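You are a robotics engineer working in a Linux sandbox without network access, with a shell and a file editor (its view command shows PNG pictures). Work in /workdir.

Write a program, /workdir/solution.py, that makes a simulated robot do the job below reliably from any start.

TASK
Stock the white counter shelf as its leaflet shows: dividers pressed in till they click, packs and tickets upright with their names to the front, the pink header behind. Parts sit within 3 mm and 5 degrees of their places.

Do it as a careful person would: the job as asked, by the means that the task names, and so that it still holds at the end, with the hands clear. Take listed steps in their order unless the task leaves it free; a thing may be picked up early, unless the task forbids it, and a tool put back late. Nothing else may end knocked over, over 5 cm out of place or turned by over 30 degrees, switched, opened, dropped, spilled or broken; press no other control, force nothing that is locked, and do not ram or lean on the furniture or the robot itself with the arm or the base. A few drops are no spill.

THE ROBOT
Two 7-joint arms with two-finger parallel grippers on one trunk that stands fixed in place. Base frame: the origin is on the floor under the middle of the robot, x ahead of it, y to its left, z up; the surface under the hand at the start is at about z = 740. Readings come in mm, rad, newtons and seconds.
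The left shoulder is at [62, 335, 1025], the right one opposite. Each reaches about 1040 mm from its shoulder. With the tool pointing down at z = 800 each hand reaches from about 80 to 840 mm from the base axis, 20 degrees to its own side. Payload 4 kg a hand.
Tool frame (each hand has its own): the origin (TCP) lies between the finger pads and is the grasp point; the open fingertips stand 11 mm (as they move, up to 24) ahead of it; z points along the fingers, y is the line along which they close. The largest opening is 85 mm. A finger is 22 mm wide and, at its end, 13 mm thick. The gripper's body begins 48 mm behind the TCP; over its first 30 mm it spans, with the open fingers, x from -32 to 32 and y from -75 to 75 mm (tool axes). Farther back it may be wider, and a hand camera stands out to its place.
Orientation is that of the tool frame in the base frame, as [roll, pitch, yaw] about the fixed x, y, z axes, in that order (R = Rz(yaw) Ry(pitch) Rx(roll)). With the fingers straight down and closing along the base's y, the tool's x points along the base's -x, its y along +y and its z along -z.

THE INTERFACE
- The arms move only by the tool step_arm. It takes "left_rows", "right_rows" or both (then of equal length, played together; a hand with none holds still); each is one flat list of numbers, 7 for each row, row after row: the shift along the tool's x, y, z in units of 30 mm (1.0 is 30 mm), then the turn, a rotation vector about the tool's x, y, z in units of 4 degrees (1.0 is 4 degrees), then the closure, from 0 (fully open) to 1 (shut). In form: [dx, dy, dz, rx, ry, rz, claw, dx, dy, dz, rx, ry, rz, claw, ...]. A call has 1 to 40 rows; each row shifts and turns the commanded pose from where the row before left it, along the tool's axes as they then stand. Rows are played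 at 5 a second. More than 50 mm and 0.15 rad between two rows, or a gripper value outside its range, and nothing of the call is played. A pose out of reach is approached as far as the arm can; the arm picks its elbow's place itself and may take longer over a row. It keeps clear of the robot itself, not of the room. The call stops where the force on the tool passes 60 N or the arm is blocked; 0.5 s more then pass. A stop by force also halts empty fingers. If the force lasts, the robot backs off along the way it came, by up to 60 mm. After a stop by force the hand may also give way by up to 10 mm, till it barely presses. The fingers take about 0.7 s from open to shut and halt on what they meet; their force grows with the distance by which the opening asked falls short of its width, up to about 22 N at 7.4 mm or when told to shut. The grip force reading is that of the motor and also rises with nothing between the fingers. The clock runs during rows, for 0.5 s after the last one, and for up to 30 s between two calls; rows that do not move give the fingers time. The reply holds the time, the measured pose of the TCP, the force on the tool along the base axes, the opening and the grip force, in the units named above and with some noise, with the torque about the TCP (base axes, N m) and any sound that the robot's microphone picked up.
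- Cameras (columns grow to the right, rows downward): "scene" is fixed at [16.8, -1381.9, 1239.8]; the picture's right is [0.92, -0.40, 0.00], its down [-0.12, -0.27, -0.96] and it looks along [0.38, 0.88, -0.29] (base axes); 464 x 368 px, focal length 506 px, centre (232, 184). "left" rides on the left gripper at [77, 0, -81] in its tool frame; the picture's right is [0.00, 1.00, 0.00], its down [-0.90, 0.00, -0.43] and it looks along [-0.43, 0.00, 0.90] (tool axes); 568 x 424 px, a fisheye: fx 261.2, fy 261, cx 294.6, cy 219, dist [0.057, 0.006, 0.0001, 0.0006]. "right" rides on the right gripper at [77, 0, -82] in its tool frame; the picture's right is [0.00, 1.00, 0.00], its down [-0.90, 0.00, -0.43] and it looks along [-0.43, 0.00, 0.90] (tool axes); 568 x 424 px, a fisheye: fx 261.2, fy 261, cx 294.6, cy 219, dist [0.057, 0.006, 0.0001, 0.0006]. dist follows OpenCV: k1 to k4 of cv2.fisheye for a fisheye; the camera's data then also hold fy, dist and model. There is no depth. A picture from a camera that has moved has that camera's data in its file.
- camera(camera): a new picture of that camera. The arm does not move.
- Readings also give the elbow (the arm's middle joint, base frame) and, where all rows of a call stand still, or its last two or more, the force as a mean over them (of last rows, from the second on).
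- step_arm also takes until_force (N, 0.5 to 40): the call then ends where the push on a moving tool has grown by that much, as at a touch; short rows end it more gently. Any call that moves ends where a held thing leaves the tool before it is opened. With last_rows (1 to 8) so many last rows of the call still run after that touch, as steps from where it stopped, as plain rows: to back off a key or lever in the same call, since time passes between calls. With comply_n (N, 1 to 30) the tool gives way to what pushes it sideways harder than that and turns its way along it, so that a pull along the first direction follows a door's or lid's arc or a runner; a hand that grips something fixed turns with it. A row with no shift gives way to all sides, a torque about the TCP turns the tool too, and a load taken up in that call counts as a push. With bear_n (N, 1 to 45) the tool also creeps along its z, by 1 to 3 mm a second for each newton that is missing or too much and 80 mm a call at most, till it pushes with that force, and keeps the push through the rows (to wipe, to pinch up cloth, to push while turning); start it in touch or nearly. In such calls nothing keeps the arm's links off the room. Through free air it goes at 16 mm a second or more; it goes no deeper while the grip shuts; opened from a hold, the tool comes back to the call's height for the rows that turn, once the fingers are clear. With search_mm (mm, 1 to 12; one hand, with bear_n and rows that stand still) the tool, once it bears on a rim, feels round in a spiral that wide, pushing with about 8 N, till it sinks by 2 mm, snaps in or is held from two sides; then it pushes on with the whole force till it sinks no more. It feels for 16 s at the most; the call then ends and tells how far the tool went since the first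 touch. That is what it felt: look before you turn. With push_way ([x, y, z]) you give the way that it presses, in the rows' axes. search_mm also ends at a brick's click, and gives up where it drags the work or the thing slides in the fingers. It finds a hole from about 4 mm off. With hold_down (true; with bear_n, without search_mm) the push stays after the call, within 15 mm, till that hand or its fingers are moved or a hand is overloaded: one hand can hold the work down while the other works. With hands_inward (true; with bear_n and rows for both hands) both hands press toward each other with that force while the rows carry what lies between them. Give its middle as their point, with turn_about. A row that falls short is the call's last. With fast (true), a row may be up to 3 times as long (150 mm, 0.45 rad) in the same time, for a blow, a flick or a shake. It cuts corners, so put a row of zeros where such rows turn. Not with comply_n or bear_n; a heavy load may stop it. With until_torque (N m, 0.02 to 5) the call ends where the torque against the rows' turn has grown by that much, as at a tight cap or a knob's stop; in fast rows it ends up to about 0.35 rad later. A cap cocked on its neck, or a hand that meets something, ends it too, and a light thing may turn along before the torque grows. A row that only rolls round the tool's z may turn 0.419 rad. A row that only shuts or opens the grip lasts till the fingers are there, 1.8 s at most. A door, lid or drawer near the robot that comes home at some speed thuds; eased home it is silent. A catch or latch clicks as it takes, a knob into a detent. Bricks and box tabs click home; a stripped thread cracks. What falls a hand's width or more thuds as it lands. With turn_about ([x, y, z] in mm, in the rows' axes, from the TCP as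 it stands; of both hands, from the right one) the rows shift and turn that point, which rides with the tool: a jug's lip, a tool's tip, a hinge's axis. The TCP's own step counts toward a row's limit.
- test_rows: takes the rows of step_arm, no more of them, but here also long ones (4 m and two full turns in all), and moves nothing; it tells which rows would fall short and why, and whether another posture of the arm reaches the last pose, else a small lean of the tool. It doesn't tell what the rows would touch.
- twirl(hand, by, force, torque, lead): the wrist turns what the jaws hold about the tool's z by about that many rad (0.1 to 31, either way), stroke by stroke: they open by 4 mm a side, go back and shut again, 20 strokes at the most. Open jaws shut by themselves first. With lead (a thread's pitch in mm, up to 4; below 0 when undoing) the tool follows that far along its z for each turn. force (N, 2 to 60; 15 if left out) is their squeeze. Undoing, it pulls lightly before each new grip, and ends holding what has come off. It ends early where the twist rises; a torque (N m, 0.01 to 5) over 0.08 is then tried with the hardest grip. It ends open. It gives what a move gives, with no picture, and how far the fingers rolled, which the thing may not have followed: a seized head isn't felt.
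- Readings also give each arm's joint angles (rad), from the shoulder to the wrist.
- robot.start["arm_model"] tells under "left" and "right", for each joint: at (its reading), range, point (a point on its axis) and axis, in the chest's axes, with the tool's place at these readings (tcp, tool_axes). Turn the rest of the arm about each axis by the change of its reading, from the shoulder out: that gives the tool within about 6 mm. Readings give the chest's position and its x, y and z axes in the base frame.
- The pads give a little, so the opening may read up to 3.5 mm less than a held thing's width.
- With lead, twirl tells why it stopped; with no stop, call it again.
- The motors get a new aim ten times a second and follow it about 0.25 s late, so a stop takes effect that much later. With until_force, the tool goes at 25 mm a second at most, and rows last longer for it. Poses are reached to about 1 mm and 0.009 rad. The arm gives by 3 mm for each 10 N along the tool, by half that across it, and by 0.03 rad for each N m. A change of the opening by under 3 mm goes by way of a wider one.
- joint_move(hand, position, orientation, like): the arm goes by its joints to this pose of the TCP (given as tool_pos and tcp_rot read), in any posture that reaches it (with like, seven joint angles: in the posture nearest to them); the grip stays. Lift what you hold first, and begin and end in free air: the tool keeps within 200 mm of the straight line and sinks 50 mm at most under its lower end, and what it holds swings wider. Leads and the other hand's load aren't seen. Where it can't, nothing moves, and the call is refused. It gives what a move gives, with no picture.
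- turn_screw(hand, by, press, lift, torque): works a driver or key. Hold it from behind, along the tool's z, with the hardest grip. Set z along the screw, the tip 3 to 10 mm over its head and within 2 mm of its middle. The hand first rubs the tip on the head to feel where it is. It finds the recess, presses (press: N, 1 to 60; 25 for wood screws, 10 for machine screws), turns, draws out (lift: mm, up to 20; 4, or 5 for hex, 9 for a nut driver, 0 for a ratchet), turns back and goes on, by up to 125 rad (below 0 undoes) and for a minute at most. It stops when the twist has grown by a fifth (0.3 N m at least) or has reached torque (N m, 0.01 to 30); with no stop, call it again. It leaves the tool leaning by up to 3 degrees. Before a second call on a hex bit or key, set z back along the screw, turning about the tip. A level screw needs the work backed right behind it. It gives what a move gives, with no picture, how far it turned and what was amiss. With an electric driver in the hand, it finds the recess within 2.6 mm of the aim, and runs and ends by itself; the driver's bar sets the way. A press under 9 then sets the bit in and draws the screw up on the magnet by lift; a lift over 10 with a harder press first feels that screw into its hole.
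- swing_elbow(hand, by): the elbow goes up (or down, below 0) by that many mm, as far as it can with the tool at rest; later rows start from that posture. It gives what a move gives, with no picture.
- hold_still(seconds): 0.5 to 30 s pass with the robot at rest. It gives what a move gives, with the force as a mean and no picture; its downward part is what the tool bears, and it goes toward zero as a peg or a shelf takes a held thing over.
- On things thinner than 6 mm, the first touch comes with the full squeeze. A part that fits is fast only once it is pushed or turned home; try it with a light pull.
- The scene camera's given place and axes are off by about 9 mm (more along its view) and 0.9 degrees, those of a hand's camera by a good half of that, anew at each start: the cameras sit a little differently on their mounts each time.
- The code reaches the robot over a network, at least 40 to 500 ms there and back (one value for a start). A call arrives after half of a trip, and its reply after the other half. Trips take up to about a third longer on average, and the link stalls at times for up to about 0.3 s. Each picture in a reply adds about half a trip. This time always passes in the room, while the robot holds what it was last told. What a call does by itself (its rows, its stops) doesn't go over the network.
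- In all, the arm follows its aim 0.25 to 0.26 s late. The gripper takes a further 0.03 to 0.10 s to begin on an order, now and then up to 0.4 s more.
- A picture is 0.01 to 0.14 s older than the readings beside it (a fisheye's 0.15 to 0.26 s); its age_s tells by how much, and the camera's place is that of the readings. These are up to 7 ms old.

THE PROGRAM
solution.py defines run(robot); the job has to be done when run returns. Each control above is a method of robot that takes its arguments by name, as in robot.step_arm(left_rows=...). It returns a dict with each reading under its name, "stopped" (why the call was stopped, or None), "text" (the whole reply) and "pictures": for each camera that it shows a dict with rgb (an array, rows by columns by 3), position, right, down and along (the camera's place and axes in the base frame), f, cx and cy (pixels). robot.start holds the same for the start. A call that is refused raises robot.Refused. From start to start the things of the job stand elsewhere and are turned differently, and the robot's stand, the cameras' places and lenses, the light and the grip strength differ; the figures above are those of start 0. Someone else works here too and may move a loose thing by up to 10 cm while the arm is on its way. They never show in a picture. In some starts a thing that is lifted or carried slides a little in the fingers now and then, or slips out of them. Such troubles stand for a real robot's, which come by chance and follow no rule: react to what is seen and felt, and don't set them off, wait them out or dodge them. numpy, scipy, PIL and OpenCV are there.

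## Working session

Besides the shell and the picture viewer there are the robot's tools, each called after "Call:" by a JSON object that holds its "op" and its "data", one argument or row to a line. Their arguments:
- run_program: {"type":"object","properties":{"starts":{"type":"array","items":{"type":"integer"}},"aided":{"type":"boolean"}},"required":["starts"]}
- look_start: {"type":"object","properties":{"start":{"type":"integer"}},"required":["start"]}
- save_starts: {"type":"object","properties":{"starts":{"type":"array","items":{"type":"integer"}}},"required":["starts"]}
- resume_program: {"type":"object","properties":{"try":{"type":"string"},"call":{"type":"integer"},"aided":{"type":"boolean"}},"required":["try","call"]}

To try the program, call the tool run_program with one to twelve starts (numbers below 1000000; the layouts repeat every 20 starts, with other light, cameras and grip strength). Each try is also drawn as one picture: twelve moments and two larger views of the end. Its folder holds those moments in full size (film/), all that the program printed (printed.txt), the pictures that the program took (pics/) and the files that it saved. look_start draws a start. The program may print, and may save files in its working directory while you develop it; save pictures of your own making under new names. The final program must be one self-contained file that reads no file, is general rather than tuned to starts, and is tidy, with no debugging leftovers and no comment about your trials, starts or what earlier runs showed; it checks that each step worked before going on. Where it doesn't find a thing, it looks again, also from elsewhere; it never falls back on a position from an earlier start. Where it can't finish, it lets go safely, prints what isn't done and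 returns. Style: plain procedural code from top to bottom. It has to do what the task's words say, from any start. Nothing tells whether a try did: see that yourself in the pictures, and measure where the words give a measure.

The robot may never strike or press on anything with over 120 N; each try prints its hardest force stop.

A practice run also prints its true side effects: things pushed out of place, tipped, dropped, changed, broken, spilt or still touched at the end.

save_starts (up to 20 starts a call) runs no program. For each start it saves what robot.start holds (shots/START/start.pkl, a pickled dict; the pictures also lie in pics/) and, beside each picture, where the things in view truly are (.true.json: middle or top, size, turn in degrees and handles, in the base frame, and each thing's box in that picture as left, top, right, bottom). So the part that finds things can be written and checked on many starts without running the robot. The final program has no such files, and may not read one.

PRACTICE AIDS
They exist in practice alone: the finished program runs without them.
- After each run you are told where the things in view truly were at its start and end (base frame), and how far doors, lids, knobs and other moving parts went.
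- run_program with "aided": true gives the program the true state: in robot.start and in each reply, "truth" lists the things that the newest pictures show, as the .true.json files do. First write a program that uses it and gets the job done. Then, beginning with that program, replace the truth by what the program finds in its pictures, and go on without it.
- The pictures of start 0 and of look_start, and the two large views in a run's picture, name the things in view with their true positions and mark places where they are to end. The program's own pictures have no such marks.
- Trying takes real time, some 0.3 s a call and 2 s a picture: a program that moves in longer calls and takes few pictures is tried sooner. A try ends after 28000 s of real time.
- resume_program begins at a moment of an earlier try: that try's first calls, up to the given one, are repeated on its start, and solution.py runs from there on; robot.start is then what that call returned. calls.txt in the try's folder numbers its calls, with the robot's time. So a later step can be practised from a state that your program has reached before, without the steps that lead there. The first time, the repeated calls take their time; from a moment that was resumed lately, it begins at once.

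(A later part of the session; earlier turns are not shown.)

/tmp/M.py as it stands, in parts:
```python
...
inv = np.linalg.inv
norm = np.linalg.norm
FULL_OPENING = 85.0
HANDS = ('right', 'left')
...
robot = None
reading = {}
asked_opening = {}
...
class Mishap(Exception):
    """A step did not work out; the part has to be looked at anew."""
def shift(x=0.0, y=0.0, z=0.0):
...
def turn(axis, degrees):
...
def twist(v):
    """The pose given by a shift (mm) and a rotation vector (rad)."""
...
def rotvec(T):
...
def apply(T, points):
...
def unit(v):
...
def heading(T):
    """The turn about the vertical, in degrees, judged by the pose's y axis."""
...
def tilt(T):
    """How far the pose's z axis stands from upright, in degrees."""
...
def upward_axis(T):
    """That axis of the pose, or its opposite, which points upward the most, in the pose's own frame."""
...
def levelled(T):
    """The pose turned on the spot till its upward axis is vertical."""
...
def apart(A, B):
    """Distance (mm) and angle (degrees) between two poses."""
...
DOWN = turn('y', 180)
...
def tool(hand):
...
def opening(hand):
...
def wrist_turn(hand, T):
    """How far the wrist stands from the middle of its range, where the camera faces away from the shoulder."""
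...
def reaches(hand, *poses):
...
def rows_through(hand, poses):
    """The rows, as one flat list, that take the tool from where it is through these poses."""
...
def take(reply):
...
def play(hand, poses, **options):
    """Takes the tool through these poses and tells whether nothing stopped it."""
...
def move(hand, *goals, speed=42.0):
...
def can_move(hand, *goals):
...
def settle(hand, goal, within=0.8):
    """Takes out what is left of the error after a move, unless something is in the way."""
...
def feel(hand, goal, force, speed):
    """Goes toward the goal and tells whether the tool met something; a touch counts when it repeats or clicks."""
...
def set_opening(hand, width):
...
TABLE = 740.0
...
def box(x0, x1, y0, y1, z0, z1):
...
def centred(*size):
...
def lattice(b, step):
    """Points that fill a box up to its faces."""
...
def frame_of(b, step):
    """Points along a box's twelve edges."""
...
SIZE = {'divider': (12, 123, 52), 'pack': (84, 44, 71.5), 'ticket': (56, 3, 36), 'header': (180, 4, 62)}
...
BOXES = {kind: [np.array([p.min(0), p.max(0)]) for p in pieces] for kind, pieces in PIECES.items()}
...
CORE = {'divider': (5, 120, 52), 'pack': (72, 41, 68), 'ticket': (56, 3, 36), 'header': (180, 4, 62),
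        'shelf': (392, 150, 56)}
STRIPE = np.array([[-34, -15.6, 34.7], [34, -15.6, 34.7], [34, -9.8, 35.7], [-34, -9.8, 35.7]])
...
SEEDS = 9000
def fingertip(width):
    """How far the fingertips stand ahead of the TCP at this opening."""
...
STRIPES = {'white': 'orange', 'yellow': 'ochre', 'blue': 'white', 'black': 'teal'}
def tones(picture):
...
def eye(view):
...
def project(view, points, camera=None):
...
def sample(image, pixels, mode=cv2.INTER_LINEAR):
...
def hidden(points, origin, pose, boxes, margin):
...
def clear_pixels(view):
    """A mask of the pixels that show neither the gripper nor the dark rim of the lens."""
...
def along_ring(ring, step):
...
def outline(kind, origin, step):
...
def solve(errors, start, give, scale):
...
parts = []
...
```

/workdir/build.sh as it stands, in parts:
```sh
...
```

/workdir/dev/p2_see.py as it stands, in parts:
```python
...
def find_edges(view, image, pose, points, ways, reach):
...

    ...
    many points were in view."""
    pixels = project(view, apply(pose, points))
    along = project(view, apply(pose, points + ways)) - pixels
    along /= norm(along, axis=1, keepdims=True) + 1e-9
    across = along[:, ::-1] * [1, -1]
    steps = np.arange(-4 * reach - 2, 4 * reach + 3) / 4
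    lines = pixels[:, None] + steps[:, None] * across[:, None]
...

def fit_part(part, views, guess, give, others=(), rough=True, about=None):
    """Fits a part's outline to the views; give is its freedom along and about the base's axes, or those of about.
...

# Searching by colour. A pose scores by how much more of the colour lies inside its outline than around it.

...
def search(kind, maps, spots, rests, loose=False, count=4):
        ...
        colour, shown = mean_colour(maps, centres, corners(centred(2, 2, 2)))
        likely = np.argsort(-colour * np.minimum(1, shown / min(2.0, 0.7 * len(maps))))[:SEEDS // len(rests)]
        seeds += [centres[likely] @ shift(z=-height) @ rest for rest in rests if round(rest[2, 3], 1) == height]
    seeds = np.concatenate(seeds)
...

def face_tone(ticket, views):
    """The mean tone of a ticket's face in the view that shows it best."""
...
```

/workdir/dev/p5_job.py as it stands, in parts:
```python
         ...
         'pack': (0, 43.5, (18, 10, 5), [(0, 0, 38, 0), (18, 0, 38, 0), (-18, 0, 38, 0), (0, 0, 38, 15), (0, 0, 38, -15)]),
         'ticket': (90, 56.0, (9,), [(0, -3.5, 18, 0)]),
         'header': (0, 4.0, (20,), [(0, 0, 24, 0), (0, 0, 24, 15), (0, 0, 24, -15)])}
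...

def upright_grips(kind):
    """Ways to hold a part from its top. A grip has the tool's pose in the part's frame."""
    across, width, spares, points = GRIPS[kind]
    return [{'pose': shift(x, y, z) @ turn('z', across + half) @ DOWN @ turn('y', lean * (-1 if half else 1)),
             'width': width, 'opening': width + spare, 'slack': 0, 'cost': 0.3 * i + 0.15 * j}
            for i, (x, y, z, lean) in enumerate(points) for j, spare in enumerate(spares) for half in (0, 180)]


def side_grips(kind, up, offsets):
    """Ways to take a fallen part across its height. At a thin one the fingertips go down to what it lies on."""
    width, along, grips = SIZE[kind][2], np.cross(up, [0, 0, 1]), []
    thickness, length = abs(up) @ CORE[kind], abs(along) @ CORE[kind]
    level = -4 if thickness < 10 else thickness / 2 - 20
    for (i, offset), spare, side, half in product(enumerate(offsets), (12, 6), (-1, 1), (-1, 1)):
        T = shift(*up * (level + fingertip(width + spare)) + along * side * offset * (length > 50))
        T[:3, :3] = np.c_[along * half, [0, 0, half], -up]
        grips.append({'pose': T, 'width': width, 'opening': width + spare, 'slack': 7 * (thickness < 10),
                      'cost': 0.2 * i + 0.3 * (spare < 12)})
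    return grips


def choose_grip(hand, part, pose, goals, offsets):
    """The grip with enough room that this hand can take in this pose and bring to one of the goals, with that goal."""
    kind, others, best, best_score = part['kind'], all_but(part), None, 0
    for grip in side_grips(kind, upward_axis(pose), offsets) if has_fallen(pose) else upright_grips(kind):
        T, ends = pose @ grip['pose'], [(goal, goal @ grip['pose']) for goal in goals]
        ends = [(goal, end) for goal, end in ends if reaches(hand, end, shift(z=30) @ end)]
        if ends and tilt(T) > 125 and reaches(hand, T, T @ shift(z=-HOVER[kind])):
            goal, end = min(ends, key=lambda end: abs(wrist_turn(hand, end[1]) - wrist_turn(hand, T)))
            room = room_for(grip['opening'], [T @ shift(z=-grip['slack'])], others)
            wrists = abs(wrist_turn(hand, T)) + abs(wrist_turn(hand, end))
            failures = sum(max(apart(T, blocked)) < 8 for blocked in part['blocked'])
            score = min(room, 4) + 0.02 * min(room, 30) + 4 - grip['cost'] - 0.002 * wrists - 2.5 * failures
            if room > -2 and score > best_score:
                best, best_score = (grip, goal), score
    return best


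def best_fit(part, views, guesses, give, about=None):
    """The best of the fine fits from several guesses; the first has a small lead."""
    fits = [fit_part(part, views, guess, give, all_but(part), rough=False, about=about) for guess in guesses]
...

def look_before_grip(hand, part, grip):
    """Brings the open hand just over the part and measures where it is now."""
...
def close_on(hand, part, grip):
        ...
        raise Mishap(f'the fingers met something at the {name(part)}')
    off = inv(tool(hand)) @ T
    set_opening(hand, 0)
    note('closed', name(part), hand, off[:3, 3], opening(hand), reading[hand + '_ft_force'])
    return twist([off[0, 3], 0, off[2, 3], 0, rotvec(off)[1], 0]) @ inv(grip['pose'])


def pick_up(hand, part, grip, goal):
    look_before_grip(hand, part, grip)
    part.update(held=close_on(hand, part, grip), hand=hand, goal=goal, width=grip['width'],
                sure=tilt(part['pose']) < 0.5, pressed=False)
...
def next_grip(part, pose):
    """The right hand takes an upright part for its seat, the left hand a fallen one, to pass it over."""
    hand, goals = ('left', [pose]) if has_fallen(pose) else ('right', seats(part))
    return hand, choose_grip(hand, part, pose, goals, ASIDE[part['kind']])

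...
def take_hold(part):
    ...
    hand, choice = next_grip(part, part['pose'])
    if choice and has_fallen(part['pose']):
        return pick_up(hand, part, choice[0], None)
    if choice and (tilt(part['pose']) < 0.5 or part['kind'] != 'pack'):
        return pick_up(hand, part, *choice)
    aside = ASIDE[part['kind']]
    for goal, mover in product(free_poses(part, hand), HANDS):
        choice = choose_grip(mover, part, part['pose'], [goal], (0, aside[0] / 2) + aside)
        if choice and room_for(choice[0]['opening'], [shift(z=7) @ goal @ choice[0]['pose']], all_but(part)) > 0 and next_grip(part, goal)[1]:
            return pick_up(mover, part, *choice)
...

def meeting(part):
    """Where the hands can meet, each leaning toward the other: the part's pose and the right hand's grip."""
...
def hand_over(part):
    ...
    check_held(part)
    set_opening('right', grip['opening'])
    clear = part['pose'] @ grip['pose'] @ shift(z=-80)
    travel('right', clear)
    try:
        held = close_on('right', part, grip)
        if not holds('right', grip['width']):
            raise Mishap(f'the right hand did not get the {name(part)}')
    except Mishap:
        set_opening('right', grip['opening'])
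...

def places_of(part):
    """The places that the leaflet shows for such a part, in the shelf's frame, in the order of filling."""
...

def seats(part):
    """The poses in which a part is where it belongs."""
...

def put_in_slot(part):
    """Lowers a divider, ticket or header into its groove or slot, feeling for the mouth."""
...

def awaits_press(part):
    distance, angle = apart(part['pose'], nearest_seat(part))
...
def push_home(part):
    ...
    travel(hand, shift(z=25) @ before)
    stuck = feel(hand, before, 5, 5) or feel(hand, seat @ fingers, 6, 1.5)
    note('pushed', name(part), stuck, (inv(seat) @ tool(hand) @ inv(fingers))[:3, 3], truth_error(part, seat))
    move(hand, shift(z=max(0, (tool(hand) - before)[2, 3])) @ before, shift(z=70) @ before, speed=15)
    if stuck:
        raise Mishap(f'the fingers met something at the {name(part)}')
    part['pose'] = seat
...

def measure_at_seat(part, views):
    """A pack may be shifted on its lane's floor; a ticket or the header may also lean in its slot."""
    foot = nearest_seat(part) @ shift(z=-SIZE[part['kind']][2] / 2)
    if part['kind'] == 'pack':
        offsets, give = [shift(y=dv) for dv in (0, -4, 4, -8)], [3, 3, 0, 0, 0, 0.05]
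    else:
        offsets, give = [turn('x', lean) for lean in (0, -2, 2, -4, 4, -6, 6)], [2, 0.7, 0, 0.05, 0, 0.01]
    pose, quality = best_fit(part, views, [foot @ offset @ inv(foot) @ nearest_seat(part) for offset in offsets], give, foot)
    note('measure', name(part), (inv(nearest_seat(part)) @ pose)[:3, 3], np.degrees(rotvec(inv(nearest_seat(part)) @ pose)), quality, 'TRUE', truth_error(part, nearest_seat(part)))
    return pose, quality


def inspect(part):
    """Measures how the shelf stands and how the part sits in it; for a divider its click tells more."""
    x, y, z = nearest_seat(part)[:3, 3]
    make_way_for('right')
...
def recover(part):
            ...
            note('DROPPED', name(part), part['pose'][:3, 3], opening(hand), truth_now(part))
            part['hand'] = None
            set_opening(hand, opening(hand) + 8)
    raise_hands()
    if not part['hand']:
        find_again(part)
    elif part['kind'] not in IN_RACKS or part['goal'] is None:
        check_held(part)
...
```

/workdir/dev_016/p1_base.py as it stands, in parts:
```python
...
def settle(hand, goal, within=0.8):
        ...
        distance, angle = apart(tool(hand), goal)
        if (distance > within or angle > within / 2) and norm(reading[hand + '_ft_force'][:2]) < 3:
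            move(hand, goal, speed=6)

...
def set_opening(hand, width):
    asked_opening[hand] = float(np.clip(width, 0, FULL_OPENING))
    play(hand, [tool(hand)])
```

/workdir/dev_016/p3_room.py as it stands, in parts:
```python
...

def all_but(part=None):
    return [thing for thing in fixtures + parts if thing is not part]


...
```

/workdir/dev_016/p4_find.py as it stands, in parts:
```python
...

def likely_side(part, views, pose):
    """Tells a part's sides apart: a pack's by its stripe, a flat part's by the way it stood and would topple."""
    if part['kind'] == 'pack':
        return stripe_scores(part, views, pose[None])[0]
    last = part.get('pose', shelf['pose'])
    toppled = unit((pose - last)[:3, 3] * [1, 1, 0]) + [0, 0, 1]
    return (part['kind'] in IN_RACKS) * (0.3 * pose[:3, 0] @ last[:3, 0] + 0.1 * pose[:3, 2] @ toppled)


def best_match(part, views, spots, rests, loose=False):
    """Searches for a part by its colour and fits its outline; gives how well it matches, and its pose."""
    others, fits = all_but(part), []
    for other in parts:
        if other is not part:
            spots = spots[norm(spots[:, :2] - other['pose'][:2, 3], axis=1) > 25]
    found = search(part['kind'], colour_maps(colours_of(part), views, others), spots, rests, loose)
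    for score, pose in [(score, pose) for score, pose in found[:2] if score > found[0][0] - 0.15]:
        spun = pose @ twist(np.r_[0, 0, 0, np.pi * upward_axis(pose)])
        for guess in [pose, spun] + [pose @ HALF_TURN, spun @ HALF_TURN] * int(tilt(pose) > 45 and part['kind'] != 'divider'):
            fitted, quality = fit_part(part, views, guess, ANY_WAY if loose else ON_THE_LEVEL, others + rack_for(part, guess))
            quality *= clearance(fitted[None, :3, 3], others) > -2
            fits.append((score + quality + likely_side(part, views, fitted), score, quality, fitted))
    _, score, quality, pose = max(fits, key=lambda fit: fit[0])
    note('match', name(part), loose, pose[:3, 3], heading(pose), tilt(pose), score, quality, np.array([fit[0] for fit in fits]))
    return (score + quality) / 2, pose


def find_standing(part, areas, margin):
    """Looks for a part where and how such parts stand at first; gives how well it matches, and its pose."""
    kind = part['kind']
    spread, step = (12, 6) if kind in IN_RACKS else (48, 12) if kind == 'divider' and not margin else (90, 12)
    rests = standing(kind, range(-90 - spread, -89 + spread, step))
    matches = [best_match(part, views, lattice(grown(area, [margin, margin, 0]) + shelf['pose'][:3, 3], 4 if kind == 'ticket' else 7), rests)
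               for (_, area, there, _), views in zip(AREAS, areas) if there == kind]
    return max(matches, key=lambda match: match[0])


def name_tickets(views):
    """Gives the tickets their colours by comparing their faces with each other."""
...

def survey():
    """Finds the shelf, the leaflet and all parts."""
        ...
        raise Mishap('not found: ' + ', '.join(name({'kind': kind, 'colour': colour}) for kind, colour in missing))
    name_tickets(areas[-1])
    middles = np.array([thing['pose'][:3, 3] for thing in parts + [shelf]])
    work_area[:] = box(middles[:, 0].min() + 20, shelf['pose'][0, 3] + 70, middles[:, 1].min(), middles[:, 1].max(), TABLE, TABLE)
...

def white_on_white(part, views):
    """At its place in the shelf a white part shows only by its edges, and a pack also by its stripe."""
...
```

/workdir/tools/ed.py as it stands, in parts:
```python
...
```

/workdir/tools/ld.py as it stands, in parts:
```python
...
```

View /workdir/view/a.png

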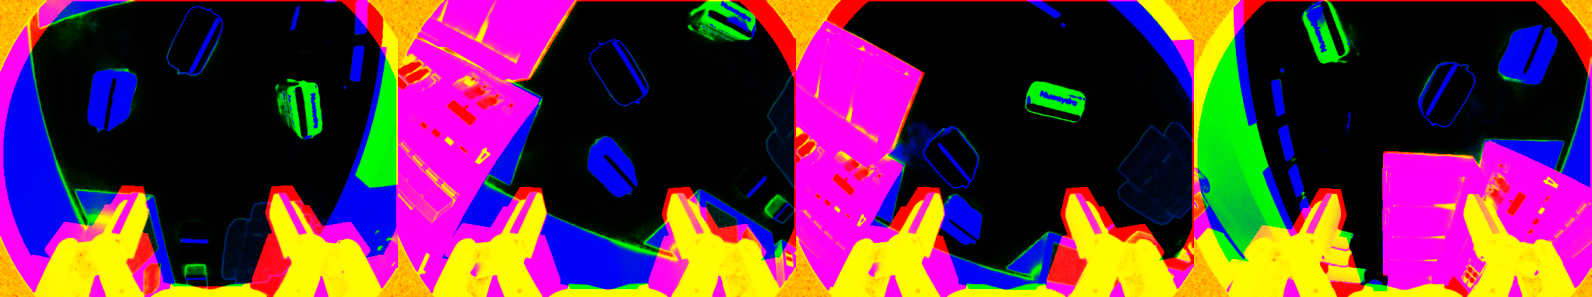

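```bash
cd /workdir/tools && python - <<'E'
from ed import *
# ---- p1
sub(p1,'''        if (distance > within or angle > within / 2) and norm(reading[hand + '_ft_force'][:2]) < 3:
''','''        resistance = unit((tool(hand) - goal)[:3, 3]) @ reading[hand + '_ft_force']
        if (distance > within or angle > within / 2) and resistance < 2.5:
''')
sub(p1,'''    asked_opening[hand] = float(np.clip(width, 0, FULL_OPENING))
    play(hand, [tool(hand)])''','''    asked_opening[hand] = float(np.clip(width, 0, FULL_OPENING))
    with suppress(Mishap):
        play(hand, [tool(hand)])''')
# ---- p2
between(p2,'def fit_part(','# Searching by colour','''def fit_part(part, views, guess, give, others=(), within=12, about=None):
    """Fits a part's outline to the views, from within so many pixels: first to its colour, then to edges of any kind.

    Give is its freedom along and about the base's axes, or those of about. Gives the pose and the share of
    the outline that lies on an edge."""
    about = shift(*guess[:3, 3]) if about is None else about
    x, rest = np.zeros(6), inv(about) @ guess
    stripe = [STRIPES[part['colour']]] if part['kind'] == 'pack' else []
    for reach in [reach for reach in (12, 7, 4.5, 4, 3, 2, 1.5) if reach <= within]:
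        pose, matches = about @ twist(x) @ rest, []
        for view in views:
            origin = apply(inv(pose), eye(view)[:3, 3])
            contours = [(*outline(part['kind'], origin, 2.5), colours_of(part) + stripe)]
            if stripe and unit(origin - STRIPE[0])[2] > 0.4:
                contours.append((*along_ring(STRIPE, 1.5), stripe))
            if within <= 2:
                contours.append((*crease(part['kind'], origin), None))
            for points, ways, colours in contours:
                shown = ~in_the_way(view, apply(pose, points), others)
                image = 20 * likeness(view, colours) if reach > 4 else view['picture']['rgb'].astype(np.float32)
                matches.append((view, *find_edges(view, image, pose, points[shown], ways[shown], reach)))
        if sum(len(match[1]) for match in matches) < 12:
            return guess, 0.0
        x, e = solve(lambda x: edge_errors(matches, about @ twist(x) @ rest), x, give, 0.3 * reach)
    return about @ twist(x) @ rest, (abs(e) < 1).sum() / sum(match[-1] for match in matches)


''')
sub(p2,'''    pixels = project(view, apply(pose, points))
    along =''','''    pixels = project(view, apply(pose, points))
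    along =''')
sub(p2,"steps = np.arange(-4 * reach - 2, 4 * reach + 3) / 4","steps = np.arange(-4 * reach - 2, 4 * reach + 3) / 4")
sub(p2,'''        likely = np.argsort(-colour * np.minimum(1, shown / min(2.0, 0.7 * len(maps))))[:SEEDS // len(rests)]
''','''        around, _ = mean_colour(maps, centres, frame_of(centred(1.4, 1.4, 0) * max(CORE[kind]), max(CORE[kind]) / 2))
        likely = np.argsort((around / 2 - colour) * np.minimum(1, shown / min(2.0, 0.7 * len(maps))))[:SEEDS // len(rests)]
''')
between(p2,'def face_tone(',None,'''def faces(kind, pose, views):
    """The tones of a card's printed face in each view that shows it, the best first. The header has two such faces."""
    width, thickness, height = SIZE[kind]
    x, z = np.meshgrid(np.linspace(-0.43, 0.43, 49) * width, np.linspace(0.42, -0.14, 21) * height)
    found = []
    for view, side in product(views, [pose, pose @ turn('z', 180)][:1 + (kind == 'header')]):
        origin = apply(inv(side), eye(view)[:3, 3])
        pixels = project(view, apply(side, np.dstack([x, np.full_like(x, -thickness / 2), z])))
        if unit(origin)[1] < -0.2 and sample(clear_pixels(view), pixels, cv2.INTER_NEAREST).mean() > 0.85:
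            found.append((origin[1] / norm(origin) ** 3, sample(tones(view['picture']), pixels)))
    return [face for _, face in sorted(found, key=lambda item: item[0])]


def print_match(card, pose, views, unseen=0.0):
    """How well the print that a card shows in this pose agrees with the print that it showed in its rack."""
    prints = [cv2.GaussianBlur(face[..., 2], (0, 0), 1.2) - cv2.GaussianBlur(face[..., 2], (0, 0), 6)
              for face in [card['face']] + faces(card['kind'], pose, views)]
    return max((cv2.matchTemplate(seen, prints[0][2:-2, 2:-2], cv2.TM_CCOEFF_NORMED).max() for seen in prints[1:]), default=unseen)
''')
# ---- p3
sub(p3,'''    return [thing for thing in fixtures + parts if thing is not part]
''','''    return [thing for thing in fixtures + parts if thing is not part and not thing.get('lost')]
''')
# ---- p4
between(p4,'def likely_side(','def find_standing(','''def likely_side(part, views, pose):
    """Tells a part's sides apart: a pack's by its stripe, a card's by its print or by the way it stood and would topple."""
    if part['kind'] == 'pack':
        return stripe_scores(part, views, pose[None])[0]
    last = part.get('pose', shelf['pose'])
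    toppled = unit((pose - last)[:3, 3] * [1, 1, 0]) + [0, 0, 1]
    score = (part['kind'] in IN_RACKS) * (0.3 * pose[:3, 0] @ last[:3, 0] + 0.1 * pose[:3, 2] @ toppled)
    return score + (3 * print_match(part, pose, views, unseen=0.35) if 'face' in part else 0)


def overlap(part, pose):
    """The share of the part that would lie inside other things in this pose; slots and grooves may hold some of it."""
    points = apply(pose, lattice(centred(*CORE[part['kind']]), 8))
    inside = {thing['kind']: False for thing in all_but(part)}
    for thing in all_but(part):
        inside[thing['kind']] |= hidden(points, points + 0.01, thing['pose'], BOXES[thing['kind']], -2)
    return sum(max(0, mask.mean() - 0.4 * (kind in ('shelf', part['kind'] + ' rack'))) for kind, mask in inside.items())


def best_match(part, views, spots, rests, loose=False):
    """Searches for a part by its colour and fits its outline; gives how well it matches, and its pose."""
    others, fits = all_but(part), []
    for other in others:
        if other['kind'] in SIZE:
            spots = spots[norm(spots[:, :2] - other['pose'][:2, 3], axis=1) > 25]
    found = search(part['kind'], colour_maps(colours_of(part), views, others), spots, rests, loose)
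    for score, pose in [(score, pose) for score, pose in found[:2] if score > found[0][0] - 0.15]:
        spun = pose @ twist(np.r_[0, 0, 0, np.pi * upward_axis(pose)])
        for guess in [pose, spun] + [pose @ HALF_TURN, spun @ HALF_TURN] * int(tilt(pose) > 45 and part['kind'] != 'divider'):
            fitted, quality = fit_part(part, views, guess, ANY_WAY if loose else ON_THE_LEVEL, others + rack_for(part, guess))
            quality *= max(0, 1 - 2.5 * overlap(part, fitted)) * (clearance(fitted[None, :3, 3], others) > -2)
            fits.append((score + quality + likely_side(part, views, fitted), score, quality, fitted))
    _, score, quality, pose = max(fits, key=lambda fit: fit[0])
    note('match', name(part), loose, pose[:3, 3], heading(pose), tilt(pose), score, quality, np.array([fit[0] for fit in fits]))
    return np.sqrt(max(0, score) * quality), pose


''')
between(p4,'def name_tickets(','def survey(','''def read_cards(areas):
    """Notes what the tickets and the header look like, and gives the tickets their colours by comparing them."""
    for part, ((_, _, kind, _), views) in product(parts, zip(AREAS, areas)):
        if part['kind'] == kind and kind in IN_RACKS:
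            seen = faces(kind, part['pose'], views) or faces(kind, part['pose'], look_around(*part['pose'][:2, 3], 130))
            part['face'] = seen[0]
    tickets = [part for part in parts if part['kind'] == 'ticket']
    for colour, weights in (('yellow', [0, 1, 0]), ('blue', [-1, -1, 0]), ('white', [0, 0, 1]), ('black', [0, 0, -1])):
        tickets.sort(key=lambda ticket: ticket['face'].mean((0, 1)) @ weights)
        tickets.pop()['colour'] = colour


''')
sub(p4,"    name_tickets(areas[-1])\n","    read_cards(areas)\n")
between(p4,'def white_on_white(',None,'''def in_the_shelf(part, views):
    """At its place in the shelf a card is best known by its print, and a white pack by its stripe and its edges."""
    guess = shelf['pose'] @ shift(*part['place'])
    if part['kind'] in IN_RACKS:
        return print_match(part, guess, views), guess
    spots = np.array([guess @ shift(*spot) for spot in lattice(box(-9, 9, -70, 10, 0, 0), 2)])
    poses = np.concatenate([spots @ turn('z', angle) for angle in range(-24, 25, 4)])
    pose, quality = fit_part(part, views, poses[stripe_scores(part, views, poses).argmax()], ON_THE_LEVEL, all_but(part), within=4)
    note('white on white', pose[:3, 3], heading(pose), quality)
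    return 0.9 * quality, pose


def find_near(part, views, middle, reach):
    """Looks for a part that may stand, lie or lean, on the table or on the shelf."""
    kind = part['kind']
    spots = lattice(box(-reach, reach, -reach, reach, TABLE, TABLE), 7) + [*middle, 0]
    spots = spots[(spots[:, :2] > work_area[0, :2] - [95, 145]).all(1)]
    spots[:, 2] += np.minimum(skyline([shelf])[tuple(map_cells(spots).T)], 20)
    seat = apply(shelf['pose'], part['place'] or (0, 0, 0))
    upright = best_match(part, views, np.r_[spots, [seat - standing(kind)[0][:3, 3]]], standing(kind))
    if part['place'] and norm(seat[:2] - middle) < 110 and (kind in IN_RACKS or part['colour'] == 'white'):
        upright = max(upright, in_the_shelf(part, views), key=lambda match: match[0])
    fallen = best_match(part, views, spots, standing(kind) + lying(kind), loose=True)
    if upright[0] > fallen[0] - 0.05:
        return upright
    return fallen[0], levelled(fallen[1]) if tilt(fallen[1]) < 3 else fallen[1]


def knocked_neighbours(part, views, middle):
    """The loose parts round a spot that are no longer seen where they stood."""
    near = [other for other in parts if other is not part and not other['done'] and norm(other['pose'][:2, 3] - middle) < 125]
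    fits = [fit_part(other, views, other['pose'], ON_THE_LEVEL, all_but(other), within=3) for other in near]
    note('neighbours', [(name(o), round(q, 2), np.round(apart(T, o['pose']), 1).tolist()) for o, (T, q) in zip(near, fits)])
    return [other for other, (pose, quality) in zip(near, fits) if quality < 0.5 or max(apart(pose, other['pose'])) > 4]


def find_again(part):
    """Looks for a part that is not where it was, first near there and then farther off; it may have upset others."""
    middle = part['pose'][:2, 3]
    for height, reach in ((150, 130), (130, 50), (240, 280), (140, 50)):
        views = look_around(*middle, height)
        part['lost'] = True
        upset = knocked_neighbours(part, views, middle) if reach == 130 else []
        for other in upset:
            other['lost'] = True
        match, pose = find_near(part, views, middle, reach)
        note('again', name(part), pose[:3, 3], heading(pose), tilt(pose), match, truth_error(part, pose))
        found = match > (0.6 if reach > 50 else 0.5) and norm(pose[:2, 3] - middle) < 75
        middle = (pose if reach > 50 else part['pose'])[:2, 3]
        part.update(lost=False, pose=pose if found or match > 0.7 else part['pose'])
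        for other in upset:
            match, pose = find_near(other, views, other['pose'][:2, 3], 100)
            note('upset', name(other), pose[:3, 3], heading(pose), tilt(pose), match, truth_error(other, pose))
            other.update(lost=False, pose=pose if match > 0.55 else other['pose'])
        if found:
            return
    raise Mishap(f'the {name(part)} was not found')
''')
E
grep -n "rough" ../dev/p[1-5]*.py
```

```text
../dev/p1_base.py:144:def way_through(hand, goals, speed):
../dev/p1_base.py:151:def rows_through(hand, poses):
../dev/p1_base.py:152:    """The rows, as one flat list, that take the tool from where it is through these poses."""
../dev/p1_base.py:169:    """Takes the tool through these poses and tells whether nothing stopped it."""
../dev/p1_base.py:172:        if not take(robot.step_arm(**{hand + '_rows': rows_through(hand, piece + piece[-1:])}, **options)):
../dev/p1_base.py:180:    if not play(hand, way_through(hand, goals, speed)):
../dev/p1_base.py:185:    poses = way_through(hand, goals, 42)
../dev/p1_base.py:186:    return 'every row is in reach' in robot.test_rows(**{hand + '_rows': rows_through(hand, poses[::-3][:40][::-1])})['text']
../dev/p1_base.py:202:        if play(hand, way_through(hand, [goal], speed), until_force=force):
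../dev/p2_see.py:151:    """Which of the segments from the points to the origins pass through a box."""
../dev/p2_see.py:280:    The outline against the wood gives the rough fit, the rims the fine one."""
../dev/p2_see.py:283:    for rough, reach in ((True, 20), (True, 10), (True, 5), (False, 3), (False, 3), (False, 2), (False, 1.5)):
../dev/p2_see.py:287:            if rough:
../dev/p3_room.py:64:        if room_for(width, way_through(hand, stops, 45)[2::2] + ends, [f for f in fixtures if f['kind'] == 'leaflet']) > 5:
../dev/p5_job.py:60:    fits = [fit_part(part, views, guess, give, all_but(part), rough=False, about=about) for guess in guesses]
../dev/p5_job.py:334:            play(hand, way_through(hand, [shift(z=-12) @ top], 0.8), until_force=force)
../dev/p5_job.py:431:            play(hand, way_through(hand, [shift(z=TABLE + 140 - tool(hand)[2, 3]) @ tool(hand)], 15))
```

```bash
cd /workdir/tools && python - <<'E'
from ed import *
sub(p4,'''    seat = apply(shelf['pose'], part['place'] or (0, 0, 0))
    upright = best_match(part, views, np.r_[spots, [seat - standing(kind)[0][:3, 3]]], standing(kind))
    if part['place'] and norm(seat[:2] - middle) < 110 and (kind in IN_RACKS or part['colour'] == 'white'):
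''','''    places = apply(shelf['pose'], places_of(part))
    upright = best_match(part, views, np.r_[spots, places - standing(kind)[0][:3, 3]], standing(kind))
    if part['place'] and norm(places[0, :2] - middle) < 130 and (kind in IN_RACKS or part['colour'] == 'white'):
''')
# move places_of to the room section
s=open(p5).read(); i=s.index('def places_of('); j=s.index('def seats('); po=s[i:j]; open(p5,'w').write(s[:i]+s[j:])
sub(p3,'def all_but(',po+'def all_but(')
sub(p5,"""(9,), [(0, -3.5, 18, 0)]),""","""(9,), [(0, -3.5, 18, 0), (0, -3.5, 27, 0), (0, -8, 18, 0)]),""")
between(p5,'def upright_grips(','def look_before_grip(','''def upright_grips(kind):
    """Ways to hold a part from its top. A grip has the tool's pose in the part's frame, and the reverse once it is held."""
    across, width, spares, points = GRIPS[kind]
    grips = []
    for (i, (x, y, z, lean)), (j, spare), half in product(enumerate(points), enumerate(spares), (0, 180)):
        T = shift(x, y, z) @ turn('z', across + half) @ DOWN @ turn('y', lean * (-1 if half else 1))
        grips.append({'pose': T, 'held': inv(T), 'width': width, 'opening': width + spare, 'slack': 0, 'cost': 0.3 * i + 0.15 * j})
    return grips


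def side_grips(kind, pose, offsets):
    """Ways to take a fallen part across its height, rather with an upright tool, to which the part then turns.

    At a thin part the fingertips go down to what it lies on."""
    up, width, grips = upward_axis(pose), SIZE[kind][2], []
    along = np.cross(up, [0, 0, 1])
    thickness, length = abs(up) @ CORE[kind], abs(along) @ CORE[kind]
    for k, frame in enumerate([inv(pose) @ levelled(pose), np.eye(4)]):
        level = (box_corners(kind, inv(frame)) @ up).min() - 1 if thickness < 10 else thickness / 2 - 20
        for (i, offset), spare, side, half in product(enumerate(offsets), (12, 6), (-1, 1), (-1, 1)):
            T = shift(*up * (level + fingertip(width + spare)) + along * side * offset * (length > 50))
            T[:3, :3] = np.c_[along * half, [0, 0, half], -up]
            grips.append({'pose': frame @ T, 'held': inv(T), 'width': width, 'opening': width + spare,
                          'slack': (4 + lean_of(pose) / 4) * (thickness < 10), 'cost': 0.2 * i + 0.6 * (spare < 12) + 1.5 * k})
    return grips


def choose_grip(hand, part, pose, goals, offsets):
    """The grip with enough room that this hand can take in this pose and bring to one of the goals, with that goal."""
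    kind, others, best, best_score = part['kind'], all_but(part), None, 0
    for grip in side_grips(kind, pose, offsets) if has_fallen(pose) else upright_grips(kind):
        T, ends = pose @ grip['pose'], [(goal, goal @ inv(grip['held'])) for goal in goals]
        ends = [(goal, end) for goal, end in ends if reaches(hand, end, shift(z=30) @ end)]
        if ends and tilt(T) > 125 and reaches(hand, T, T @ shift(z=-HOVER[kind])):
            goal, end = min(ends, key=lambda end: abs(wrist_turn(hand, end[1]) - wrist_turn(hand, T)))
            room = min(room_for(width, [T @ shift(z=-grip['slack'] - fingertip(width) + fingertip(grip['opening']))], others)
                       for width in (grip['opening'], grip['width']))
            wrists = abs(wrist_turn(hand, T)) + abs(wrist_turn(hand, end))
            failures = sum(max(apart(T, blocked)) < 5 for blocked in part['blocked'])
            score = min(room, 4) + 0.02 * min(room, 30) + 5 - grip['cost'] - 0.002 * wrists - 2 * failures
            if room > -2 and score > best_score:
                best, best_score = (grip, goal), score
    return best


def best_fit(part, views, guesses, give, within=4, about=None):
    """The best of the fine fits from several guesses; the first has a small lead."""
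    fits = [fit_part(part, views, guess, give, all_but(part), within, about) for guess in guesses]
    note('fits', np.array([f[1] for f in fits]))
    return max(fits, key=lambda fit: fit[1] + 0.08 * (fit is fits[0]))


''')
sub(p5,'''def upright_grips(kind):''','''def lean_of(pose):
    """How far a part is from resting level on one of its sides, in degrees."""
    return apart(pose, levelled(pose))[1]


def upright_grips(kind):''')
sub(p5,'''    off = inv(tool(hand)) @ T
    set_opening(hand, 0)
    note('closed', name(part), hand, off[:3, 3], opening(hand), reading[hand + '_ft_force'])
    return twist([off[0, 3], 0, off[2, 3], 0, rotvec(off)[1], 0]) @ inv(grip['pose'])
''','''    off = inv(tool(hand)) @ T
    set_opening(hand, 0)
    note('closed', name(part), hand, off[:3, 3], opening(hand), reading[hand + '_ft_force'])
    if not holds(hand, grip['width']):
        part['blocked'].append(T)
        set_opening(hand, min(opening(hand) + 9, grip['opening']))
        raise Mishap(f'the fingers missed the {name(part)}')
    return twist([off[0, 3], 0, off[2, 3], 0, rotvec(off)[1], 0]) @ grip['held']
''')
sub(p5,'''    hand, goals = ('left', [pose]) if has_fallen(pose) else ('right', seats(part))
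''','''    hand, goals = ('left', [levelled(pose)]) if has_fallen(pose) else ('right', seats(part))
''')
sub(p5,'''    if choice and has_fallen(part['pose']):
        return pick_up(hand, part, choice[0], None)
    if choice and (tilt(part['pose']) < 0.5 or part['kind'] != 'pack'):
        return pick_up(hand, part, *choice)
''','''    if choice and has_fallen(part['pose']) and lean_of(part['pose']) < 12:
        return pick_up(hand, part, choice[0], None)
    if choice and tilt(part['pose']) < (0.5 if part['kind'] == 'pack' else 45):
        return pick_up(hand, part, *choice)
''')
sub(p5,'''[shift(z=7) @ goal @ choice[0]['pose']]''','''[shift(z=7) @ goal @ inv(choice[0]['held'])]''')
between(p5,'def meeting(',"    set_opening('right', grip['opening'])\n    clear",'''def offer(part):
    """Holds the part out with the left hand, leaning toward the right one; gives the grip that this can take."""
    left = inv(part['held'])
    grips = sorted(upright_grips(part['kind']), key=lambda grip: grip['cost'] - min(apart(grip['pose'], left)[0], 58))
    grips = [grip for grip in grips if np.allclose(grip['pose'][:3, 3], grips[0]['pose'][:3, 3]) and grip['cost'] == grips[0]['cost']]
    pose = shift(max(420, shelf['pose'][0, 3] - 140), -20, TABLE + 110)
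    carry(part, shift(*(pose - part['pose'])[:3, 3]) @ part['pose'])
    for height, azimuth in product((110, 150, 200), (0, -20, 20, -40, 40)):
        ways = apply(turn('z', azimuth), [[0, -1, -1], [0, 1, -1]])
        pose[2, 3], pose[:3, :3] = TABLE + height, Rotation.align_vectors(unit(ways), [left[:3, 2], [0, 0, -1]])[0].as_matrix()
        for grip in sorted(grips, key=lambda grip: abs(wrist_turn('right', pose @ grip['pose']))):
            tools = pose @ left, pose @ grip['pose']
            if room_for(FULL_OPENING, tools, all_but(part)) > 12 and all(map(reaches, ('left', 'right'), tools)) and can_move('left', tools[0]):
                move('left', tools[0], speed=25)
                check_held(part)
                if can_move('right', tools[1] @ shift(z=-80), tools[1]):
                    note('meeting', pose[:3, 3], azimuth, grip['pose'][:3, 3], wrist_turn('left', tools[0]), wrist_turn('right', tools[1]))
                    return grip
    raise Mishap(f'the hands cannot pass the {name(part)}')


def hand_over(part):
    """Passes a fallen part from the left hand to the right, which takes it by its top and turns it upright."""
    make_way_for('left')
    grip = offer(part)
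''')
sub(p5,'''        held = close_on('right', part, grip)
        if not holds('right', grip['width']):
            raise Mishap(f'the right hand did not get the {name(part)}')
''','''        held = close_on('right', part, grip)
''')
between(p5,'def put_in_slot(','def awaits_press(','''def give_way(hand):
    """The shift that takes the tool off what it rubs against at its side."""
    force = np.multiply(reading[hand + '_ft_force'], [1, 1, 0])
    return shift(*unit(force) * min(0.45 * norm(force), 2) * (norm(force) > 2.3))


def put_in_slot(part):
    """Lowers a divider, ticket or header into its groove or slot, feeling for the mouth."""
    kind, hand, seat = part['kind'], part['hand'], nearest_seat(part, part['goal'])
    back, right = shelf['pose'][:3, 1], shelf['pose'][:3, 0]
    middle, rim = shift(*0.5 * back * (kind == 'ticket')) @ seat @ inv(part['held']), RIM[kind]
    carry(part, shift(z=rim + 19) @ shift(*-8 * back * (kind == 'divider')) @ seat)
    settle(hand, shift(z=rim + 19) @ middle)
    middle = give_way(hand) @ middle
    settle(hand, shift(z=rim + 19) @ middle)
    if feel(hand, shift(z=rim + 3) @ middle, 4, 1.5) and not has_clicked():
        rim = max(rim, (tool(hand) - middle)[2, 3])
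        move(hand, shift(z=4) @ tool(hand), speed=6)
    for du, dv in FEELING[:None if kind == 'header' else 6]:
        middle = give_way(hand) @ middle
        if not has_clicked():
            aim = shift(*du * right + dv * back) @ middle
            settle(hand, shift(z=rim + 3) @ aim, 0.6)
            feel(hand, shift(z=-5) @ aim, 3.5, 0.8)
        gap = touched = (tool(hand) - middle)[2, 3]
        note('mouth', name(part), du, dv, gap, (inv(shelf['pose']) @ tool(hand) @ part['held'])[:3, 3] - part['place'], reading[hand + '_ft_force'], truth_error(part, seat))
        if kind == 'divider' and 2 < gap < 15 and not has_clicked():
            feel(hand, shift(z=-gap - 5) @ tool(hand), 8, 0.8)
        elif kind == 'ticket' and gap > 4:
            take(robot.step_arm(**{hand + '_rows': rows_through(hand, [tool(hand)] * 3)}, bear_n=4, search_mm=3))
        gap = (tool(hand) - middle)[2, 3]
        note('  then', gap, (inv(shelf['pose']) @ tool(hand) @ part['held'])[:3, 3] - part['place'], truth_error(part, seat))
        if (gap < 7.5 or has_clicked()) if kind == 'divider' else -2.8 < gap < max(RIM[kind] - 2.5, rim - RIM[kind] + 3, touched - 7):
            let_go(part)
            return part.update(pose=seat)
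        if gap < 0:
            middle = shift(*2.5 * back * (1 if kind == 'ticket' else -1)) @ middle
        rim = np.clip(touched, rim, RIM[kind] + 19)
        move(hand, shift(z=rim + 4 - gap) @ tool(hand), speed=6)
        check_held(part)
    raise Mishap(f'the {name(part)} did not go in')


''')
sub(p5,'''    stuck = feel(hand, before, 5, 5) or feel(hand, seat @ fingers, 6, 1.5)
''','''    stuck = feel(hand, before, 5, 5)
    for short in (1.2, 0.3):
        if not stuck and (inv(seat) @ tool(hand) @ inv(fingers))[1, 3] < -0.9:
            stuck = feel(hand, seat @ shift(y=-short) @ fingers, 6, 1.5)
''')
between(p5,'def measure_at_seat(','def inspect(','''def measure_at_seat(part, views):
    """A pack may be shifted on its lane's floor, a card may lean in its slot. Gives the pose and how sure it is."""
    seat = nearest_seat(part)
    foot = seat @ shift(z=-SIZE[part['kind']][2] / 2)
    if part['kind'] == 'pack':
        pose, quality = best_fit(part, views, [seat @ shift(y=dv) for dv in (0, -4, 4, -8)], [3, 3, 0, 0, 0, 0.05], about=foot)
    else:
        guesses = [foot @ turn('x', lean) @ inv(foot) @ seat for lean in (0, -2, 2, -4, 4, -6, 6)]
        pose, _ = best_fit(part, views, guesses, [1, 0.7, 0, 0.05, 0, 0.01], within=2, about=foot)
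        quality = print_match(part, pose, views)
    note('measure', name(part), (inv(seat) @ pose)[:3, 3], np.degrees(rotvec(inv(seat) @ pose)), quality, 'TRUE', truth_error(part, seat))
    return pose, quality


''')
sub(p5,'''            part['hand'] = None
            set_opening(hand, opening(hand) + 8)
    raise_hands()
''','''            part['hand'] = None
    for each in HANDS:
        if each != part['hand'] and not asked_opening[each]:
            set_opening(each, opening(each) + 8)
    raise_hands()
''')
E
cd /workdir && ./build.sh && cd tools && cat t12.py | head -40; cat t18.py | head -40
```

```text
from lib import *
import time
M=module(ALL);M.note=lambda *a:None
for run in (sys.argv[1:] or RUNS):
    V,S,P=scene(M,run)
    M.shelf['pose']=S;M.parts.clear();M.fixtures[1:]=M.shelf,M.find_leaflet(V[:2])
    t0=time.time()
    f=M.search('shelf',M.colour_maps(['white'],V[:2],[]),M.lattice(M.box(350,750,-400,150,740,740),12),M.standing('shelf',range(-130,-49,10)))
    print(run,'shelf',[(round(s,2),(M.inv(S)@T)[:2,3].round().tolist(),round(M.heading(M.inv(S)@T))) for s,T in f[:2]],len(V))
    if run.startswith('014'):
        L=[v for v in V[2:] if v['hand']=='left'];R=[v for v in V[2:] if v['hand']=='right']
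        areas=[L[3:7],R[5:9],R[9:12],R[12:15],R[15:18]]
    else:
        areas=[[V[i] for i in ix] for ix in((0,13,14,18),(1,10,11,12),(1,2,8,9),(1,2,8,9),())]
    out=[]
    for kind,colour in M.STOCK:
        if kind=='ticket' and not areas[-1]: continue
        part={'kind':kind,'colour':colour,'place':None,'hand':None}
        m,part['pose']=M.find_standing(part,areas,0)
        c=[x for x in P if x['kind']==kind and (x['colour']==colour or kind=='ticket')]
        D=min([M.inv(x['pose'])@part['pose'] for x in c],key=lambda D:np.linalg.norm(D[:3,3]))
        out.append('%s%s %.2f %.1f/%.0f'%(colour[:3],kind[0].upper(),m,np.linalg.norm(D[:2,3]),M.heading(D)))
        M.parts.append(part);M.fixtures.extend(M.rack_for(part,part['pose']))
    if areas[-1]:
        M.name_tickets(areas[-1])
        out+=[p['colour']+'='+min([x for x in P if x['kind']=='ticket'],key=lambda x:M.apart(x['pose'],p['pose'])[0])['colour'] for p in M.parts if p['kind']=='ticket']
    print('   ',' | '.join(out),round(time.time()-t0))
"""find_near on recorded look_around views"""
from lib import *
import time
M=module(ALL);N=[];M.note=lambda *a:N.append(a)
CASES={'015_start0':[83,105,133,290,325],'015_start11':[89,174,279],'015_start13':[81,127,248],'015_start17':[85,157,204],'015_start2':[82,97,144],'015_start6':[83,134]}
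if len(sys.argv)>1: CASES={k:v for k,v in CASES.items() if k in sys.argv[1:]}
for run,ix in CASES.items():
    L,V,S=state(M,run)
    fx=list(M.fixtures)
    start=[p for p in (tpart(M,t) for t in all_truth(L[:62])) if p]
    for i in ix:
        vs=[v for v in V if v['i']<=i][-4:]
        kind='pack' if i==248 else 'divider'
        now=[t for v in vs for t in v['truth']]
        mid=np.mean([M.apply(v['tool'],[-30,0,0]) for v in vs],0)[:2]
        line=[l for l in open(f'/workdir/runs/{run}/notes.txt') if l.startswith(f'[{i}] again')][0]
        P={}
        for t in now:
            p=tpart(M,t)
            if p and not (p['kind']==kind and np.linalg.norm(p['pose'][:2,3]-mid)<40): P[t['name'],tuple(np.round(np.array(t['centre'])/3))]=p
        M.parts[:]=list(P.values())
        # the divider that truth does not list: from the notes
        import re,ast
        ds=[ast.literal_eval(m[1])+[float(m[2])] for l in open(f'/workdir/runs/{run}/notes.txt') for m in [re.match(r'\[(?:5\d|6\d)\] match divider False (\[.*?\]) (\S+)',l)] if m][:3]
        for d in ds:
            if all(np.linalg.norm(p['pose'][:2,3]-d[:2])>8 for p in M.parts) and np.linalg.norm(d[:2]-mid)>40 and sum(p['kind']=='divider' for p in M.parts)<2+(kind=='pack'):
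                M.parts.append(dict(kind='divider',colour='black',pose=M.shift(*d[:3])@M.turn('z',d[3]),place=None,hand=None))
        M.fixtures[:]=fx
        for p in start: M.fixtures.extend(M.rack_for(p,p['pose']))
        mm=np.array([t['pose'][:3,3] for t in start+[M.shelf]]);M.work_area[:]=M.box(mm[:,0].min()+20,S[0,3]+70,mm[:,1].min(),mm[:,1].max(),740,740)
        part=dict(kind=kind,colour='white' if kind=='pack' else 'black',place=(96,0,37),hand=None,pose=M.shift(*mid,800))
        N.clear();t0=time.time()
        m,T=M.find_near(part,vs,mid,130)
        t=min([t for t in now if kind in t['name']],key=lambda t:np.linalg.norm(T[:3,3]-t['centre']))
        print(run,i,'match %.2f'%m,T[:3,3].round(1),'h %.1f t %.1f'%(M.heading(T),M.tilt(T)),'| true',t['centre'],t['yaw'],t['tilt'],'|',[(round(float(n[6]),2),round(float(n[7]),2),round(float(n[5]),1)) for n in N],round(time.time()-t0))
    M.fixtures[:]=fx[:1]
```

```bash
cd /workdir/tools && cat > t24.py <<'E'
"""offline survey on recorded views"""
from lib import *
import time
M=module(ALL);N=[];M.note=lambda *a:N.append(a)
for run in sys.argv[1:]:
    M.parts.clear()
    L,V,S=state(M,run)
    P=[p for p in (tpart(M,t) for t in all_truth(L[:59])) if p]
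    W=V[10:27];areas=[W[:4],W[4:8],W[8:11],W[11:14],W[14:17]]
    assert [v['hand'] for v in W[3:5]]==['left','right']
    out=[];t0=time.time()
    for kind,colour in M.STOCK:
        part={'kind':kind,'colour':colour,'place':None,'hand':None,'done':False}
        m,part['pose']=M.find_standing(part,areas,0)
        c=[x for x in P if x['kind']==kind and (x['colour']==colour or kind=='ticket')]
        D=min([M.inv(x['pose'])@part['pose'] for x in c],key=lambda D:np.linalg.norm(D[:3,3]))
        e=np.linalg.norm(D[:2,3]);h=M.heading(D);h=(h+90)%180-90 if kind in('divider','header') else h
        out.append('%s%s%.0f'%(colour[:2],kind[0].upper(),100*m)+(' !%.1f/%.0f'%(e,h) if e>2.5 or abs(h)>3.5 else ''))
        M.parts.append(part);M.fixtures.extend(M.rack_for(part,part['pose']))
    M.read_cards(areas)
    ok=all(p['colour']==min([x for x in P if x['kind']=='ticket'],key=lambda x:M.apart(x['pose'],p['pose'])[0])['colour'] for p in M.parts if p['kind']=='ticket')
    print(run,' '.join(out),'tickets',ok,round(time.time()-t0),flush=True)
    pickle.dump([{k:v for k,v in p.items()} for p in M.parts],open(f'/workdir/runs/{run}/parts.pkl','wb'))
E
(python t24.py 016_start{17,0,1,2,3,5,8} 015_start11 > /tmp/a.txt 2>&1 &) ; python t24.py 016_start{9,10,14,24,26} 015_start{13,4,6} > /tmp/b.txt 2>&1; sleep 20; cat /tmp/a.txt /tmp/b.txt
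```

```text
016_start17 whP86 yeP80 blP88 blP62 whP84 yeP75 blP88 blP56 piH91 miT90 miT89 miT69 miT72 blD92 blD90 blD86 tickets True 56
016_start0 whP90 yeP85 blP90 blP63 whP85 yeP77 blP86 blP61 piH91 miT93 miT93 miT65 miT71 blD93 blD91 !68.3/-15 blD88 tickets True 55
016_start1 whP87 yeP81 blP89 blP69 whP85 yeP78 blP86 blP58 piH93 miT90 miT87 miT83 miT74 blD91 blD84 blD79 tickets True 56
016_start2 whP89 yeP78 blP89 blP62 whP62 !6.6/-2 yeP57 !2.3/4 blP64 !3.5/-2 blP54 !7.0/1 piH91 miT76 miT71 miT74 miT70 blD94 blD93 !73.2/-4 blD91 tickets True 58
016_start3 whP89 yeP80 blP87 blP69 whP87 yeP76 blP82 blP64 piH89 miT86 miT86 miT63 miT69 blD92 blD90 blD85 tickets True 49
016_start5 whP90 yeP82 blP88 blP71 whP86 yeP80 blP87 blP55 piH92 miT92 miT88 miT74 miT66 blD91 blD89 blD80 tickets True 55
016_start8 whP89 yeP86 blP88 blP61 whP85 yeP84 blP86 blP56 piH92 miT92 miT91 miT72 miT77 blD93 blD84 blD84 tickets True 58
015_start11 whP86 yeP74 blP84 blP62 whP81 !2.5/0 yeP65 blP83 blP59 piH90 miT82 miT57 miT63 miT61 blD91 blD87 !70.6/-12 blD87 tickets True 56
016_start9 whP87 yeP85 blP86 blP68 whP70 !3.2/-1 yeP59 !3.7/1 blP64 !3.2/0 blP53 !2.6/1 piH91 miT88 miT83 miT88 miT67 blD96 blD93 blD86 tickets True 57
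016_start10 whP89 yeP79 blP85 blP64 whP89 yeP73 blP84 blP59 piH92 miT68 miT67 miT65 miT66 blD87 blD90 !45.1/-10 blD84 tickets True 53
016_start14 whP83 yeP76 !2.9/-0 blP86 blP63 whP25 !388.6/107 yeP76 blP74 blP62 piH91 miT93 miT92 miT75 miT67 blD93 !99.1/-18 blD87 blD87 tickets True 55
016_start24 whP86 yeP81 blP86 blP61 whP83 yeP80 blP83 blP57 piH93 miT62 miT74 miT69 miT60 blD95 blD88 blD87 tickets True 57
016_start26 whP93 yeP84 blP87 blP66 whP91 yeP83 blP84 blP63 piH91 miT91 miT91 miT82 miT74 blD94 blD92 !77.4/-20 blD90 tickets True 47
015_start13 whP89 yeP86 blP88 blP69 whP88 yeP82 blP84 blP62 piH90 miT89 miT92 miT78 miT69 blD95 blD93 blD92 !83.5/-4 tickets True 56
015_start4 whP89 yeP83 blP89 blP64 whP83 yeP82 blP80 blP63 piH93 miT85 miT80 miT77 miT66 blD87 blD87 blD86 tickets True 60
015_start6 whP88 yeP80 blP82 blP67 whP86 yeP74 blP80 blP60 piH90 miT82 miT85 miT66 miT63 blD92 blD89 blD90 tickets True 55
```

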